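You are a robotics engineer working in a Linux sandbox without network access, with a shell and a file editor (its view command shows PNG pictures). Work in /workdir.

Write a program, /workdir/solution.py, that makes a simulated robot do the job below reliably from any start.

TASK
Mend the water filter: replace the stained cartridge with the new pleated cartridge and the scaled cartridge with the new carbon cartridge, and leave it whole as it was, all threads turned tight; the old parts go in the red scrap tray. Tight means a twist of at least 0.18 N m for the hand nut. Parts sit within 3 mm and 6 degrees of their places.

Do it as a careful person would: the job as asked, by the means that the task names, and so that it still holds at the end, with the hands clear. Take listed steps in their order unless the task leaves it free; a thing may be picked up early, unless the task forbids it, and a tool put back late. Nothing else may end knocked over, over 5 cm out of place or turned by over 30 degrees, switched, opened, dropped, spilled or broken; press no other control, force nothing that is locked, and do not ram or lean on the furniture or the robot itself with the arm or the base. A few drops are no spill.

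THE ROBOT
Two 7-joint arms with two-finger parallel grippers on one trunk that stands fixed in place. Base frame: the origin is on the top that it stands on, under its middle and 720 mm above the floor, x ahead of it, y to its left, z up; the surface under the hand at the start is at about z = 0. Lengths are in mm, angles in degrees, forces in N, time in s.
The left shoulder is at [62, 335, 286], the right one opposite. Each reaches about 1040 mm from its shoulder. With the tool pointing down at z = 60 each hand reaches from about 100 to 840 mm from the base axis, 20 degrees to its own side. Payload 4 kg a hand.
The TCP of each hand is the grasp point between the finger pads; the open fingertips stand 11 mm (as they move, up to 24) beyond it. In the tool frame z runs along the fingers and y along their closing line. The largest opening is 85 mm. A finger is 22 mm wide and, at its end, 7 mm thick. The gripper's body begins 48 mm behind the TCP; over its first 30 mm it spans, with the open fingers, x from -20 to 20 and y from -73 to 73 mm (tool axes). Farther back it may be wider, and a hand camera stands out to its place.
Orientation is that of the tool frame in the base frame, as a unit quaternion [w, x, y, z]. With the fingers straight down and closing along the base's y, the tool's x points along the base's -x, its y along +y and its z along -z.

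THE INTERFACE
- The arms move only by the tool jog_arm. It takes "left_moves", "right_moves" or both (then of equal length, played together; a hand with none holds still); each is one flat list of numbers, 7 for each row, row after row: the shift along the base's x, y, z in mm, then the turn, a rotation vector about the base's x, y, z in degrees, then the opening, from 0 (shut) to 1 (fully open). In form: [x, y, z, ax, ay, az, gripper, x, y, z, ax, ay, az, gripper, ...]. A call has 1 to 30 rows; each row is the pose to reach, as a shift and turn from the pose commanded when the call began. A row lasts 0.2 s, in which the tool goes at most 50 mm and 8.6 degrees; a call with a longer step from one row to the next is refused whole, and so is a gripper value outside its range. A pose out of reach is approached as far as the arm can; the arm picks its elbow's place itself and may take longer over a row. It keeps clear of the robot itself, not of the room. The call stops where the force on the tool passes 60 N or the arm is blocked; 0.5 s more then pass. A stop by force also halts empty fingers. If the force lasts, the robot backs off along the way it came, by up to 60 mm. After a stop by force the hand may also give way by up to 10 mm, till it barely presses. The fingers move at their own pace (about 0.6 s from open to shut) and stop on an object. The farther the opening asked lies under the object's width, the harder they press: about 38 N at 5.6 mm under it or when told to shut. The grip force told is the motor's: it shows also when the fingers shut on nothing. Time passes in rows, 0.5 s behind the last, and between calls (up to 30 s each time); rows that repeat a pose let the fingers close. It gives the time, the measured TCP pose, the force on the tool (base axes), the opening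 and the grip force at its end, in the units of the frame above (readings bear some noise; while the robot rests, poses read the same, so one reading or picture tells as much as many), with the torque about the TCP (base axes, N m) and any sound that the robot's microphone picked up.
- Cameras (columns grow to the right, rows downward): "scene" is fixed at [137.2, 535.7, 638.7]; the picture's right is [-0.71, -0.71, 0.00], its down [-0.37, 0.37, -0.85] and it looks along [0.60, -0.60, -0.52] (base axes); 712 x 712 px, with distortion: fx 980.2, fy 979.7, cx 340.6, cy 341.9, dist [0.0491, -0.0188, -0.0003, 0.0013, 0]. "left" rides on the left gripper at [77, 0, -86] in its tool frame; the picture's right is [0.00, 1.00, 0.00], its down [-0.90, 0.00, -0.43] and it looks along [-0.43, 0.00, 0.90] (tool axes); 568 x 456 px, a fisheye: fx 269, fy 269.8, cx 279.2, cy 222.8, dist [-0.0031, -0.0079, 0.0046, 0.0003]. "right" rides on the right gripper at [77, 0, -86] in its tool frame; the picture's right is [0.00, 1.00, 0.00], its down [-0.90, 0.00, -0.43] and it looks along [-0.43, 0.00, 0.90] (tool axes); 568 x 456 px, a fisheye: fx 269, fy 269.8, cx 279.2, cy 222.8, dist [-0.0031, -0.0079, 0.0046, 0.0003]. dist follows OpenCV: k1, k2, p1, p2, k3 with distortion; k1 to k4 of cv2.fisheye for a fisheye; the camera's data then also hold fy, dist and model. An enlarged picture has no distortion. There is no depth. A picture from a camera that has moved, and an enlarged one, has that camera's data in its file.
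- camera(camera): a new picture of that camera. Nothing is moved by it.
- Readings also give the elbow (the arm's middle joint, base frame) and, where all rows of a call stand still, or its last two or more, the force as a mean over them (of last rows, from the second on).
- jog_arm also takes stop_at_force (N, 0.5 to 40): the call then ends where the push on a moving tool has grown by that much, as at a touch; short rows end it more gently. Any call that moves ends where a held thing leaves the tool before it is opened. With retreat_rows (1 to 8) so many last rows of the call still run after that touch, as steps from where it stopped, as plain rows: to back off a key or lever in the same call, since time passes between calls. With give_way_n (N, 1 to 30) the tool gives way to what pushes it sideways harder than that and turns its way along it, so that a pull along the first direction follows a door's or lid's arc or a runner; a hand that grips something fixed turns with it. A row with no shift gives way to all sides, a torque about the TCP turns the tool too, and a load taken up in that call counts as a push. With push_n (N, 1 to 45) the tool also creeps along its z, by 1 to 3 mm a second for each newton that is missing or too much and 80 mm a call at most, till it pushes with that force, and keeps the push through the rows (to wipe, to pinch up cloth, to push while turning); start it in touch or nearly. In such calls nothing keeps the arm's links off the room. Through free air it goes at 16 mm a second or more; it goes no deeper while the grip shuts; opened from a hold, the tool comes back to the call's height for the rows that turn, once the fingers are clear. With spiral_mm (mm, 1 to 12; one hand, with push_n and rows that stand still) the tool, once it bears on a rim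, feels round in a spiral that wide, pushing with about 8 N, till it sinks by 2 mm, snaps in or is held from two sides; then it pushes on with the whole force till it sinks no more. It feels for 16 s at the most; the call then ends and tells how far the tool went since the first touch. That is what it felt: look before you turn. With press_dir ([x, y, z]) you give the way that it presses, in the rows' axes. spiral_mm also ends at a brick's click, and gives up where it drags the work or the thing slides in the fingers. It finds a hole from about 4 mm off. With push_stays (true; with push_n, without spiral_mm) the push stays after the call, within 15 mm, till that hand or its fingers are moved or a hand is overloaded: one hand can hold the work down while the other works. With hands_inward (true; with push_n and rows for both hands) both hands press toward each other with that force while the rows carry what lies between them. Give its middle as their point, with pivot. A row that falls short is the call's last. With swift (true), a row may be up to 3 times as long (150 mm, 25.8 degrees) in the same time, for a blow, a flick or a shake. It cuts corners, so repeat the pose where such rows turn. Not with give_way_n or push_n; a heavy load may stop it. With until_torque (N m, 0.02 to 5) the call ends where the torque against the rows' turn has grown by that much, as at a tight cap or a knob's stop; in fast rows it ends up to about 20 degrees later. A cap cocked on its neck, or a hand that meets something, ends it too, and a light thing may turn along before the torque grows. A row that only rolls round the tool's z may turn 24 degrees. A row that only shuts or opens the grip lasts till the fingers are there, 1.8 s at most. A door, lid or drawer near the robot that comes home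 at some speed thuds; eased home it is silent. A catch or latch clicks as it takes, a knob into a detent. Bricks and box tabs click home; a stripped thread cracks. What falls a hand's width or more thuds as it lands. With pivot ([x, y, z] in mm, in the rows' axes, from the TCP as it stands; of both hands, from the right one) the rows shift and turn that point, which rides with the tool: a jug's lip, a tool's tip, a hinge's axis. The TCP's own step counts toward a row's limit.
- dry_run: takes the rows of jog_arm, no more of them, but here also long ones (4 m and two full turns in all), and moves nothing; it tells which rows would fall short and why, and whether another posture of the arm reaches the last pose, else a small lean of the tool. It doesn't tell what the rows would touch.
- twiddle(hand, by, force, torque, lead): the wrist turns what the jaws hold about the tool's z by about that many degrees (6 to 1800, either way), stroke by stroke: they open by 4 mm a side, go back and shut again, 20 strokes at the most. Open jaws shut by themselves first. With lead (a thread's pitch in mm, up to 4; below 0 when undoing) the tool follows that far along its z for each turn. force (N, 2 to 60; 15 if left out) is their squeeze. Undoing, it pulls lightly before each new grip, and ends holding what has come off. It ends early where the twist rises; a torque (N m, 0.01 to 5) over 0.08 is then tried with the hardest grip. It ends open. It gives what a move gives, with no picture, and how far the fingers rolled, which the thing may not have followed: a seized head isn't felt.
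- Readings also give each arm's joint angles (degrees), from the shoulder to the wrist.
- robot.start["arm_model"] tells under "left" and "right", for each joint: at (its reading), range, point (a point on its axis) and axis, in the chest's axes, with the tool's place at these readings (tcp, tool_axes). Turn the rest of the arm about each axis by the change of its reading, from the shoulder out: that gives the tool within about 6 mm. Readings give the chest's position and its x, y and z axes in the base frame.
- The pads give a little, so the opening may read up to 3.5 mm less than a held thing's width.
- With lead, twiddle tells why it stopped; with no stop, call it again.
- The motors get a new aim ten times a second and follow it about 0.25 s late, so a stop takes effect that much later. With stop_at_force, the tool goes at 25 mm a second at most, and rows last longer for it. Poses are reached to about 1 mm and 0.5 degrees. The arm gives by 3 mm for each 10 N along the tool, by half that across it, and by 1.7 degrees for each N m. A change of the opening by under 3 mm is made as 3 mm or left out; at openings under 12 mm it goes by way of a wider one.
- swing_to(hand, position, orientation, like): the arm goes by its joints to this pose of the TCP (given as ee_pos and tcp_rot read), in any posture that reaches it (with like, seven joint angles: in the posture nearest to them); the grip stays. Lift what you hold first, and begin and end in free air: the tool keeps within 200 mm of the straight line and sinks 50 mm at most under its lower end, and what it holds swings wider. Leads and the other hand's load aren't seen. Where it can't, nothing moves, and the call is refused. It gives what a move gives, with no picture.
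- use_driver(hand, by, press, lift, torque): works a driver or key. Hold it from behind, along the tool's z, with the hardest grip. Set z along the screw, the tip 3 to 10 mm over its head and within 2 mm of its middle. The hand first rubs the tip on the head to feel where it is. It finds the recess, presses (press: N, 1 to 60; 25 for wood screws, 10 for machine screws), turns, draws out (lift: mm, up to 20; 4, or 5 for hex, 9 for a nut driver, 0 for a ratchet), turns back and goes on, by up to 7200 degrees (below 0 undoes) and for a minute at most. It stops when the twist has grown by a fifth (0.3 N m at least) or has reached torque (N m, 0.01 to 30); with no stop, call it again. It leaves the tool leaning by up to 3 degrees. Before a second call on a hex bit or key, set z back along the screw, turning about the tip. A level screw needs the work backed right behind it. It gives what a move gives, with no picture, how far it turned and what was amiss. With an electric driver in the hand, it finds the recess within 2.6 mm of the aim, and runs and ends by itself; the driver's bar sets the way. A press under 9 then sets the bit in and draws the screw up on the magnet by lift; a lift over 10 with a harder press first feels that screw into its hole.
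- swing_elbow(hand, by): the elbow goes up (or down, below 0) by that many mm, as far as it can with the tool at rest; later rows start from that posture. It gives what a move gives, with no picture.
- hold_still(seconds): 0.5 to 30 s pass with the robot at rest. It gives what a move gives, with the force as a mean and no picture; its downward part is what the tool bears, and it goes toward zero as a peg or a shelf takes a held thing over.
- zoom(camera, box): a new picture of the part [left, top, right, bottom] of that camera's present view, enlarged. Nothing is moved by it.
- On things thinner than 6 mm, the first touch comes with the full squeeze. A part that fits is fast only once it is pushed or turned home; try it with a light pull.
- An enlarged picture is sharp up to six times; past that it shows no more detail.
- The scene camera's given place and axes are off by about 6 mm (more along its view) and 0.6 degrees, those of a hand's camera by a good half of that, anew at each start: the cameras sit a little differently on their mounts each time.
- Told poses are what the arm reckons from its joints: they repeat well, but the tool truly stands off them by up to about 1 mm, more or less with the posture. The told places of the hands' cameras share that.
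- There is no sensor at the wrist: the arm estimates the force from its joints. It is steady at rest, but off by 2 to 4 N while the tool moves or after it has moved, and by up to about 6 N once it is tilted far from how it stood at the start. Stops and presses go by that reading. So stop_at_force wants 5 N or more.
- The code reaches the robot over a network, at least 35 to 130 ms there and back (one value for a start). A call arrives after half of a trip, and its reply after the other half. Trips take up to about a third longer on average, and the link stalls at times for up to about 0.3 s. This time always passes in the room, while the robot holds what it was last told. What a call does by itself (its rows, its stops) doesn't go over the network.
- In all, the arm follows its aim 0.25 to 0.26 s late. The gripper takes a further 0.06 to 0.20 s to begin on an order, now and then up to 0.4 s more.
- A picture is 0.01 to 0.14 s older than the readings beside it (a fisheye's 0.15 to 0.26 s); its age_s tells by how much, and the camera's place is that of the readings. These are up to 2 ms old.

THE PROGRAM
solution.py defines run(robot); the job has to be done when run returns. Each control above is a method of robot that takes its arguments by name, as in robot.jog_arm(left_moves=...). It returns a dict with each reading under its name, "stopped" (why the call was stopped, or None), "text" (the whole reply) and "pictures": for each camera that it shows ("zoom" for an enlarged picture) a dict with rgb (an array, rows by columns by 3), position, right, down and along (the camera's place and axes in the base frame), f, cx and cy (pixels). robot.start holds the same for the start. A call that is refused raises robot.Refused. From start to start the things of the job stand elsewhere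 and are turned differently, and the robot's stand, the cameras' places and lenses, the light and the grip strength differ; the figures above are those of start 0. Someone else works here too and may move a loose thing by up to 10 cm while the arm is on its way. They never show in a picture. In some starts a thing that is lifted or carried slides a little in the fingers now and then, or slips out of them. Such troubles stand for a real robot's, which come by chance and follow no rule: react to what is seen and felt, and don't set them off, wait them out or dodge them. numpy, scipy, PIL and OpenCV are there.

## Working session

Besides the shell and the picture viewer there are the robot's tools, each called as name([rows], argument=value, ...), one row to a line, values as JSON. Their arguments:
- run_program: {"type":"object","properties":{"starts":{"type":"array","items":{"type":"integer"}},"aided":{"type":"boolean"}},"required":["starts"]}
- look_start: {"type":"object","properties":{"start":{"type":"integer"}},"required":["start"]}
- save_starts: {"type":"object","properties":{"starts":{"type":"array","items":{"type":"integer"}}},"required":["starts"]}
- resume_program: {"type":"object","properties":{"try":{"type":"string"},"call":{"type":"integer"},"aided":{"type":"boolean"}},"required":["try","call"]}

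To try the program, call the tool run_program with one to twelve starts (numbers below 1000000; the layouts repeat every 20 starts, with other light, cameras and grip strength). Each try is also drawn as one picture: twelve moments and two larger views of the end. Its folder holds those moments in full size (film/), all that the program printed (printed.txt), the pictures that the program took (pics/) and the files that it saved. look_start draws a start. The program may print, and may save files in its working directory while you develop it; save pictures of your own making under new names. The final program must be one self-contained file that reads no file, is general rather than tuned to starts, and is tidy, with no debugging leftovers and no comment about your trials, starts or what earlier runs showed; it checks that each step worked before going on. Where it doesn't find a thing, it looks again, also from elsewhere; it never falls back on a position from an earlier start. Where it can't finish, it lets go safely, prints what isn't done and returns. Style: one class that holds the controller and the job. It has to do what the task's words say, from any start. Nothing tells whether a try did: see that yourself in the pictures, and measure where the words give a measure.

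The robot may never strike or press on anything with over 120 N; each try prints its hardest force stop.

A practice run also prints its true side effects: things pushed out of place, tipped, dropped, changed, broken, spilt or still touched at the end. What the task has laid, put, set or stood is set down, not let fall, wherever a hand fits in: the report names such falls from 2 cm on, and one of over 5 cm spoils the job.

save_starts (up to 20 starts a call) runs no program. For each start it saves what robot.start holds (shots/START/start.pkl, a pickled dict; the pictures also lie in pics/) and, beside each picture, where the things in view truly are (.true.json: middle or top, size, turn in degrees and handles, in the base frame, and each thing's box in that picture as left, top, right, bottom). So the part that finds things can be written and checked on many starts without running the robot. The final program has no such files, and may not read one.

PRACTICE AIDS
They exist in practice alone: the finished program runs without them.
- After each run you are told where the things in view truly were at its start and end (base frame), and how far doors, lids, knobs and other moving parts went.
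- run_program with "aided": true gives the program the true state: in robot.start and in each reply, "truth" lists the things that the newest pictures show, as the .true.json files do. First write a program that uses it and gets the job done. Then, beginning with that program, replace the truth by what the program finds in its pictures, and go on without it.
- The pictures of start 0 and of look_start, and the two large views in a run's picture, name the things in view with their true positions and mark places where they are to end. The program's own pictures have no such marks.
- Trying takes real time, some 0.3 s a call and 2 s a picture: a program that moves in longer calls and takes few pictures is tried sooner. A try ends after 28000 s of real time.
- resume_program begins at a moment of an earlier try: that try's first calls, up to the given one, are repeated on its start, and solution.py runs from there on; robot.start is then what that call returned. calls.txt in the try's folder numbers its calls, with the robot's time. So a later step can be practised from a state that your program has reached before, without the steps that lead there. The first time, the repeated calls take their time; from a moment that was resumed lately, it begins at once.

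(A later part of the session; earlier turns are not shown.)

View /workdir/tmp/a.png

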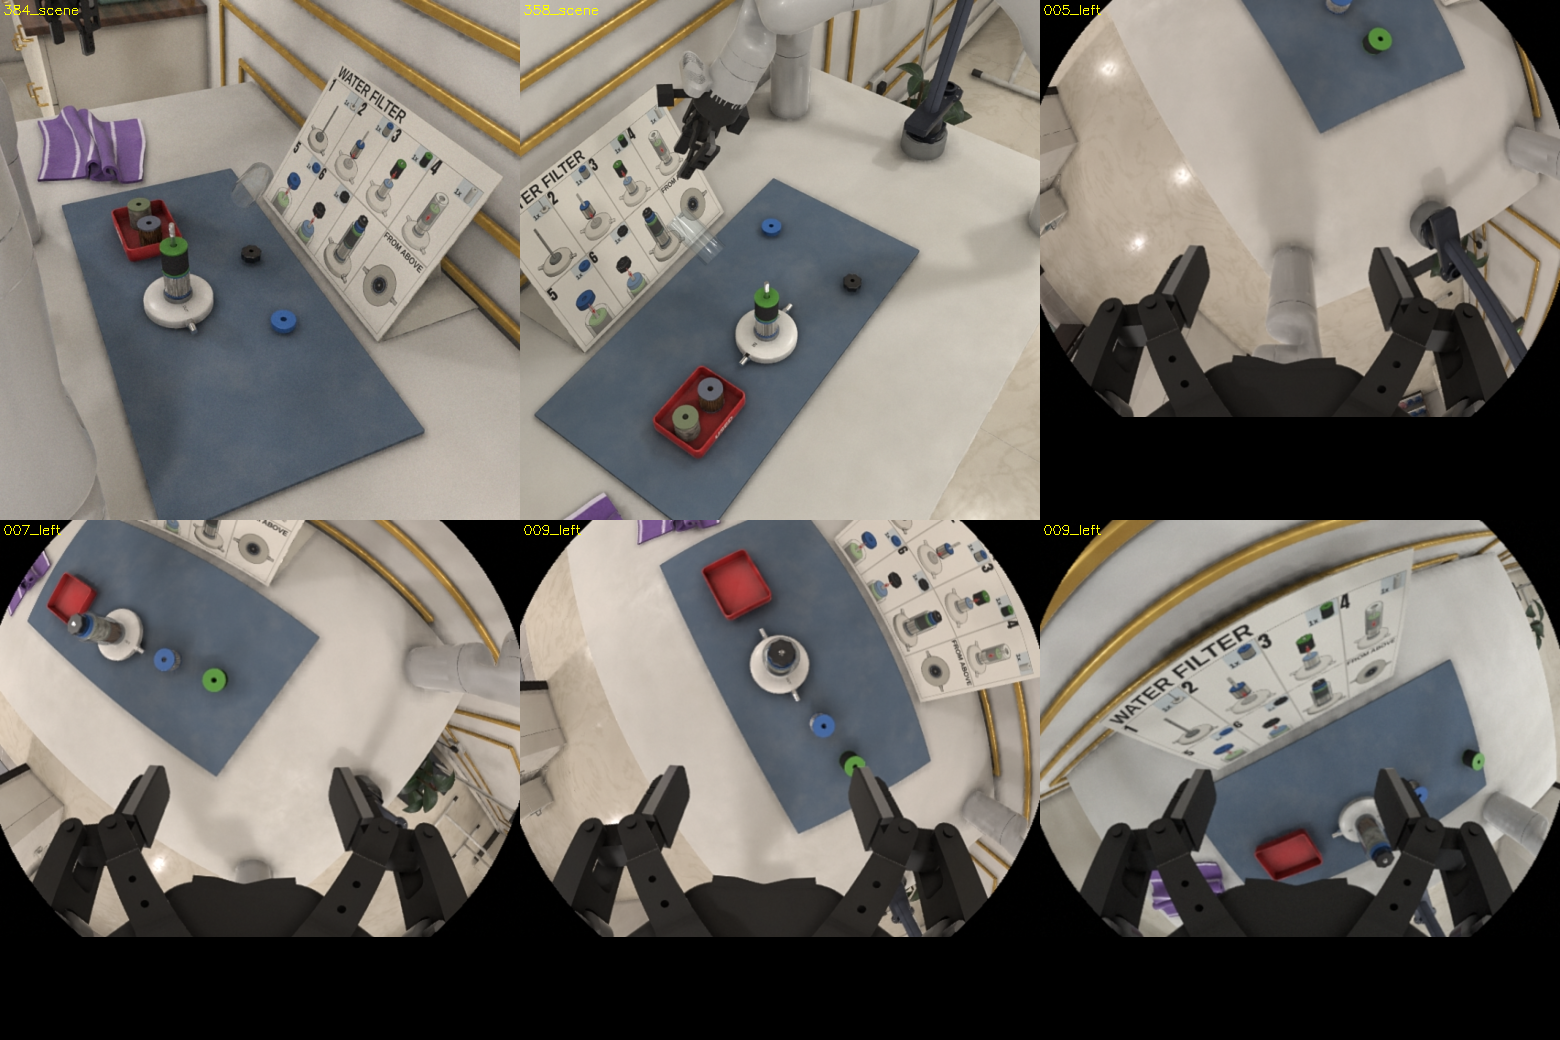

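```bash
cd /workdir && for s in 23 29 30 32 35 36 37 38 6; do tail -1 runs/021_start$s/printed.txt; done; for s in 23 37 29; do echo; awk "/===== fasten/{f=1} f" runs/021_start$s/log.txt | grep -A40 -m1 "rose to" | grep "twiddle\|push_n\|TWIST\|op 3\|op 51" | sed 's/J \[[^]]*\]//' | cut -c1-200; done
```

```text
calls 357 clock 1017.9 real 1312 twists [-0.03, 0.3, 0.16, 0.02, 0.3]
calls 374 clock 1032.5 real 1318 twists [0.01, 0.31, 0.34]
calls 410 clock 1113.5 real 1438 twists [-0.03, 0.14, 0.34, 0.35]
calls 430 clock 1170.1 real 1570 twists [-0.01, 0.31, 0.32]
calls 394 clock 1089.8 real 1351 twists [-0.01, 0.19, 0.14, 0.33, 0.43]
calls 362 clock 1062.5 real 1343 twists [-0.04, 0.1, 0.17, 0.41, 0.39]
calls 407 clock 1077.7 real 1375 twists [-0.01, 0.26, 0.14, 0.08, 0.27]
calls 370 clock 1038.8 real 1304 twists [0.0, 0.28, 0.43]
calls 377 clock 984.0 real 1292 twists [-0.03, 0.26, 0.3]

333    twiddle {'by': 180, 'lead': 1.25, 'torque': 0.2} t984/1267 [286.3  40.2 169.1] h16 t0.1 F [0.4, 1.9, 0.2] Mz 0.0 op 53.6  the twist at the wrist rose to the torque asked for fingers rolled: 1.0
335    jog_arm  t989/1272 [286.2  39.2 170. ] h-52 t-0.0 F [-2.7, 0.4, -1.4] Mz 0.0 op 34.8    
336    jog_arm {'push_n': 12} t990/1276 [286.2  39.  169.8] h-66 t0.2 F [-3.9, 3.4, 11.5] Mz 0.35 op 34.8    
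338 TWIST 0.3 T[285.0, 40.0] z[150.0, 169.0] tilt0 yaw-82.0 T[285.0, 40.0] z[8.0, 172.0] tilt0 yaw-90.0
340    jog_arm  t996/1283 [286.   39.8 170.3] h-52 t-0.2 F [-2.9, -1.7, -1.7] Mz 0.34 op 35.9    
341    jog_arm {'push_n': 12} t998/1286 [286.5  38.2 167.6] h-67 t0.1 F [-3.2, -2.2, 8.2] Mz 0.23 op 34.8    
343 TWIST 0.16 T[285.0, 40.0] z[150.0, 169.0] tilt0 yaw-83.0 T[285.0, 40.0] z[8.0, 172.0] tilt0 yaw-90.0
345    jog_arm  t1003/1292 [286.   39.6 169.7] h-52 t0.2 F [-2.9, -0.4, 1.5] Mz 0.04 op 35.9    
346    jog_arm {'push_n': 12} t1004/1295 [286.3  38.7 167.8] h-67 t0.1 F [-2.3, -0.2, 7.3] Mz 0.23 op 35.1    
347    jog_arm  t1005/1297 [286.3  38.7 167.8] h-67 t0.1 F [0.3, 1.1, -0.3] Mz 0.21 op 51.2    
348    jog_arm  t1006/1298 [286.5  40.1 178. ] h-67 t0.1 F [0.4, 0.7, 0.2] Mz -0.11 op 51.2    
348 TWIST 0.020000000000000018 T[285.0, 40.0] z[150.0, 169.0] tilt0 yaw-85.0 T[285.0, 40.0] z[8.0, 172.0] tilt0 yaw-90.0
349    jog_arm  t1008/1299 [286.6  39.3 170.7] h-52 t-0.2 F [1.1, 2.1, 1.6] Mz 0.09 op 51.2    
350    jog_arm  t1009/1299 [286.5  39.3 169.4] h-52 t-0.2 F [1.7, 2.1, 2.5] Mz 0.1 op 51.2    
351    jog_arm  t1010/1300 [286.6  40.  170.3] h-52 t-0.2 F [-0.3, 1.3, 0.5] Mz 0.17 op 51.2    
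352    jog_arm  t1011/1302 [286.3  39.8 170.3] h-52 t-0.1 F [-1.4, 0.9, 1.0] Mz 0.17 op 35.9    
353    jog_arm {'push_n': 12} t1013/1307 [286.4  38.  167.9] h-76 t0.3 F [-3.9, 0.3, 12.0] Mz 0.44 op 34.8    
355 TWIST 0.3 T[285.0, 40.0] z[150.0, 169.0] tilt0 yaw-92.0 T[285.0, 40.0] z[8.0, 172.0] tilt0 yaw-90.0

383    twiddle {'by': 180, 'lead': 1.25, 'torque': 0.2} t1045/1316 [286.   40.1 169.1] h6 t-0.0 F [-1.8, -0.2, 1.2] Mz -0.13 op 52.1  the twist at the wrist rose to the torque asked for fingers rolled
385    jog_arm  t1049/1320 [285.   40.2 170.4] h-52 t0.1 F [-2.0, -1.0, 1.9] Mz -0.01 op 35.1    
386    jog_arm {'push_n': 12} t1050/1325 [285.2  40.1 170.1] h-67 t0.4 F [-3.6, 0.3, 10.9] Mz 0.19 op 34.8    
388 TWIST 0.26 T[285.0, 40.0] z[150.0, 169.0] tilt0 yaw-53.0 T[285.0, 40.0] z[8.0, 172.0] tilt0 yaw-90.0
392    jog_arm  t1058/1335 [285.2  40.6 170.7] h-52 t0.2 F [-2.7, -1.5, 3.0] Mz 0.09 op 35.9    
393    jog_arm {'push_n': 12} t1059/1339 [285.6  39.3 169. ] h-67 t0.3 F [-3.2, -1.1, 9.7] Mz 0.09 op 35.1    
394    jog_arm  t1060/1343 [285.5  39.3 169. ] h-67 t0.3 F [-1.4, -0.7, 0.8] Mz -0.05 op 51.3    
395    jog_arm  t1061/1344 [285.4  40.9 178.3] h-67 t0.2 F [-1.5, -0.6, -0.2] Mz 0.07 op 51.3    
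395 TWIST 0.14 T[285.0, 40.0] z[150.0, 169.0] tilt0 yaw-54.0 T[285.0, 40.0] z[8.0, 172.0] tilt0 yaw-90.0
396    jog_arm  t1063/1345 [285.5  40.9 169.5] h-52 t-0.2 F [0.3, -0.2, 0.0] Mz -0.06 op 51.3    
397    jog_arm  t1064/1349 [284.7  40.6 169.7] h-52 t-0.1 F [-1.9, -2.5, 1.4] Mz -0.04 op 35.9    
398    jog_arm {'push_n': 12} t1066/1356 [285.5  39.1 168.1] h-67 t0.3 F [-2.8, -0.6, 9.7] Mz 0.11 op 35.1    
399    jog_arm  t1067/1359 [285.5  39.1 168.1] h-67 t0.3 F [-0.4, 0.6, 1.7] Mz 0.03 op 51.3    
400    jog_arm  t1068/1360 [285.5  40.5 178.2] h-68 t-0.3 F [-1.3, 0.6, 0.9] Mz 0.09 op 51.6    
400 TWIST 0.08 T[285.0, 40.0] z[150.0, 169.0] tilt0 yaw-57.0 T[285.0, 40.0] z[8.0, 172.0] tilt0 yaw-90.0
401    jog_arm  t1070/1361 [285.7  41.1 169.9] h-52 t0.1 F [0.4, 0.0, 1.2] Mz -0.04 op 51.6    
402    jog_arm  t1071/1363 [284.9  40.7 169.9] h-52 t-0.0 F [-2.5, -1.3, 1.2] Mz -0.1 op 35.6    
403    jog_arm {'push_n': 12} t1073/1369 [285.4  39.4 167.4] h-76 t0.2 F [-3.0, -0.7, 9.2] Mz 0.24 op 34.8    
404    jog_arm  t1074/1373 [285.4  39.2 167.4] h-76 t0.4 F [-0.6, -2.0, 0.5] Mz -0.03 op 51.6    
405    jog_arm  t1075/1374 [285.7  40.9 177.7] h-77 t0.4 F [-0.9, -2.0, -1.1] Mz 0.07 op 51.6    
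405 TWIST 0.27 T[285.0, 40.0] z[150.0, 169.0] tilt0 yaw-62.0 T[285.0, 40.0] z[8.0, 172.0] tilt0 yaw-90.0
406    jog_arm  t1076/1375 [285.3  40.2 217.4] h-77 t0.3 F [-0.7, -1.0, -0.4] Mz -0.07 op 51.6    
407    jog_arm  t1078/1375 [285.2  41.4 269.4] h-77 t0.2 F [-0.1, 0.0, 0.5] Mz 0.02 op 51.6    

362    twiddle {'by': 180, 'lead': 1.25, 'torque': 0.2} t1016/1292 [285.6  39.7 168.9] h4 t-0.2 F [1.5, -1.4, -0.7] Mz 0.07 op 53.7  the twist at the wrist rose to the torque asked for fingers rolled:
364    jog_arm  t1019/1296 [286.1  39.6 170.1] h-52 t-0.0 F [-2.0, -1.1, 0.2] Mz -0.02 op 35.9    
365    jog_arm {'push_n': 12} t1021/1301 [286.   39.6 170. ] h-67 t0.0 F [-3.4, 0.4, 13.3] Mz 0.28 op 35.9    
366    jog_arm  t1022/1304 [286.   39.6 170. ] h-67 t0.0 F [0.4, -0.4, -0.6] Mz -0.03 op 51.6    
367    jog_arm  t1023/1305 [287.   39.6 175.6] h-67 t-0.2 F [0.3, -0.3, -1.3] Mz -0.14 op 51.6    
367 TWIST 0.31000000000000005 T[286.0, 40.0] z[150.0, 169.0] tilt0 yaw-97.0 T[286.0, 40.0] z[8.0, 172.0] tilt0 yaw-90.0
368    jog_arm  t1025/1306 [286.5  39.9 169.4] h-52 t0.1 F [0.9, -2.4, -0.5] Mz -0.02 op 51.6    
369    jog_arm  t1026/1309 [286.   39.5 169.6] h-52 t0.2 F [1.2, -2.6, -0.2] Mz -0.04 op 34.8    
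370    jog_arm {'push_n': 12} t1028/1313 [285.7  39.4 169.9] h-66 t0.2 F [-2.0, 1.2, 12.0] Mz 0.24 op 34.8    
372 TWIST 0.33999999999999997 T[286.0, 40.0] z[150.0, 169.0] tilt0 yaw-111.0 T[286.0, 40.0] z[8.0, 172.0] tilt0 yaw-90.0
```

```bash
cd /workdir; for s in 23 25; do grep -n "refused" runs/021_start$s/calls.txt | cut -c1-420 | head -3; done; sed -n '339,343p' runs/021_start25/log.txt | cut -c1-200; grep -B4 -m1 "RECOVER" runs/021_start23/log.txt | cut -c1-200; head -3 runs/021_start23/printed.txt; echo; cat runs/021_start21/printed.txt; awk "/===== \('filter bowl', 'rod'\)/{f=1} f" runs/021_start21/log.txt | sed 's/J \[[^]]*\]//; s/stopped in row.*T\[/stop T[/' | cut -c1-220 | sed -n 10,32p; python3 -c "
import cv2;print(cv2.imread('/workdir/runs/021_start25/pics/298_zoom.png').shape)"
```

```text
264 LOCATED filter bowl board [271.8  294.58] 8.0 None T[516.0, 274.0] z[-1.0, 74.0] tilt100 yaw-141.0
265    jog_arm  t710/895 [207.3 372.9 300.2] h16 t0.1 F [0.0, 0.5, 0.7] Mz -0.03 op 71.9 J [-17 -22   0 123   0  79   0]   
266    swing_to  t710/895 [207.3 372.9 300.2] h16 t0.1 F [0.0, 0.5, 0.7] Mz -0.03 op 71.9 J [-17 -22   0 123   0  79   0]   
266 RECOVER NoneType: None
267    swing_to  t714/897 [240.7  96.4 300.1] h-52 t-0.1 F [-1.1, 1.2, -1.4] Mz 0.08 op 71.9 J [ 46  -1  -6 107   0  74   0]   
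162    jog_arm  t508/714 [286.5 257.8  46.9] h87 t39.7 F [-3.0, 1.4, 3.4] Mz -0.16 op 52.5 J [  58   42    9  126 -152  -47   18]   
163    jog_arm  t510/715 [286.1 257.6  98.9] h87 t40.0 F [-0.7, 3.5, 3.6] Mz 0.0 op 52.5 J [  58   34    8  125 -153  -56   21]   
164    jog_arm  t512/717 [285.6 258.  270.7] h87 t39.9 F [0.8, 2.5, 2.9] Mz 0.06 op 52.5 J [  57   13    7  113 -156  -86   34]   
165    swing_to  t512/717 [285.6 258.  270.7] h87 t39.9 F [0.8, 2.5, 2.9] Mz 0.06 op 52.5 J [  57   13    7  113 -156  -86   34]   
165 RECOVER NoneType: None
Trying again: swing_to was refused: it found no way there; nothing moved.
SLIDE 257 sealing collar [286.  38. 157.] [-0.1  0.2 -0.5  5. ] stopped in r
calls 357 clock 1017.9 real 1312 twists [-0.03, 0.3, 0.16, 0.02, 0.3]

Trying again: the new pleated cartridge is not where it was.
SLIDE 253 filter bowl [620.  82. 279.] [-3.  -0.1  2.3  1. ] 
Trying again: the filter bowl does not go home on the rod.
SLIDE 270 filter bowl [ 556. -159.  278.] [-2.9 -0.2  2.7  1. ] 
HEARD 292 : thud filter bowl [ 556. -155.  279.] T[556.0, -213.0] z[4.0, 117.0] tilt59 yaw174.0
Trying again: the filter bowl has slipped out of the fingers.
EXC 313 RuntimeError('the filter bowl is not to be found')
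calls 315 clock 793.1 real 1054 twists [-0.01]
247    jog_arm  t648/871 [ 555.2 -158.   147.7] h-89 t40.1 F [-0.9, 0.1, -0.6] Mz -0.01 op 72.8    
248    jog_arm  t648/872 [ 555.1 -158.   147.4] h-90 t40.0 F [-0.8, 0.2, -0.7] Mz -0.01 op 72.8    
249    jog_arm {'stop_at_force': 8.0} t651/874 [ 555.4 -158.    94. ] h-90 t39.9 F [-2.2, 0.2, 0.1] Mz 0.11 op 72.8    
250    jog_arm  t652/874 [ 555.5 -158.2   95.6] h-90 t40.0 F [-2.1, 0.3, -0.3] Mz 0.06 op 72.8    
251    jog_arm  t654/876 [ 555.8 -158.    95.7] h-90 t40.0 F [-1.9, 0.2, 0.5] Mz 0.05 op 55.2    
252    jog_arm  t656/879 [ 555.5 -158.   278.6] h-90 t40.0 F [-1.7, 1.0, -1.7] Mz -0.16 op 55.2    T[555.0, -157.0] z[191.0, 300.0] tilt0 yaw167.0
253    jog_arm  t659/882 [620.   82.2 279.3] h-74 t39.8 F [-1.7, 1.1, 0.9] Mz 0.03 op 54.8    T[619.0, 84.0] z[187.0, 297.0] tilt1 yaw-177.0
254 MEASURE [55.2 27. ] guess [639.8  13.7] xy [640.7   15.84] r 55.35 sup 0.94 sc 0.86
254 MEASURE [  4.  170.8] guess [640.7  15.8] xy [640.28  14.55] r 3.98 sup 0.91 sc 0.77
254 ROD [640.28  14.55] T[640.0, 15.0] z[8.0, 172.0] tilt0 yaw-180.0
255    jog_arm  t660/884 [640.1  14.6 278.5] h-73 t40.0 F [-0.9, 0.6, -1.3] Mz -0.15 op 54.8    T[639.0, 17.0] z[183.0, 295.0] tilt2 yaw-176.0
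256    jog_arm {'stop_at_force': 8.0} t666/889 [640.1  14.6 223.9] h-73 t40.0 F [-2.3, 0.8, -0.9] Mz -0.01 op 54.8    T[639.0, 17.0] z[129.0, 240.0] tilt2 yaw-176.0
257    jog_arm {'stop_at_force': 8.0} t671/894 [640.   14.9 168.3] h-73 t40.0 F [-2.2, 1.0, 0.2] Mz 0.01 op 54.8    T[639.0, 17.0] z[73.0, 185.0] tilt2 yaw-176.0
258    jog_arm {'stop_at_force': 8.0} t676/900 [640.7  14.1 124.4] h-73 t39.7 F [-1.8, -0.7, 0.1] Mz 0.07 op 54.8  stop T[639.0, 17.0] z[30.0, 141.0] tilt2 yaw-176.0
259    jog_arm  t677/902 [640.7  14.3 127.4] h-73 t40.2 F [-1.3, -0.4, -0.2] Mz -0.07 op 54.8    T[640.0, 17.0] z[32.0, 144.0] tilt2 yaw-176.0
260    jog_arm {'stop_at_force': 8.0} t678/904 [640.8  14.3 124.5] h-73 t40.1 F [-0.8, 0.8, 1.5] Mz -0.18 op 54.8  stop T[639.0, 17.0] z[30.0, 141.0] tilt2 yaw-176.0
261    jog_arm {'push_n': 10, 'spiral_mm': 4, 'press_dir': [0, 0, -1]} t696/941 [639.4  10.4 123.8] h-73 t40.3 F [2.5, 4.2, 7.7] Mz -0.14 op 54.8   the left tool went since the first touch: [-1.8, -3.8, -0.7] T[638.0, 14
262    jog_arm {'stop_at_force': 8.0} t697/944 [640.7  10.6 123.7] h-73 t40.3 F [-1.4, 0.6, 0.9] Mz -0.12 op 54.8  stop T[639.0, 14.0] z[30.0, 139.0] tilt0 yaw-176.0
263    jog_arm  t698/946 [640.4  10.9 126.4] h-73 t40.3 F [-1.6, -0.6, -1.1] Mz -0.08 op 54.8    T[639.0, 14.0] z[33.0, 142.0] tilt0 yaw-176.0
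264    jog_arm {'stop_at_force': 8.0} t700/949 [641.   10.7 123.5] h-73 t40.5 F [-1.7, 0.7, 1.5] Mz -0.01 op 54.8  stop T[639.0, 14.0] z[30.0, 139.0] tilt0 yaw-176.0
265    jog_arm {'push_n': 10, 'spiral_mm': 4, 'press_dir': [0, 0, -1]} t717/984 [642.4  10.6 123.6] h-73 t40.2 F [-5.7, 3.9, 8.7] Mz -0.03 op 54.8   the left tool went since the first touch: [1.3, 0.3, -0.2] T[641.0, 14.
266    jog_arm {'stop_at_force': 8.0} t718/987 [642.4  10.2 123.7] h-73 t40.2 F [-3.1, 1.8, 1.6] Mz -0.12 op 54.8  stop T[641.0, 14.0] z[30.0, 139.0] tilt0 yaw-176.0
267    jog_arm  t719/989 [641.9   9.9 125.8] h-73 t40.2 F [-3.6, 2.6, 0.9] Mz -0.18 op 54.8    T[641.0, 14.0] z[32.0, 142.0] tilt0 yaw-176.0
(568, 568, 3)
```

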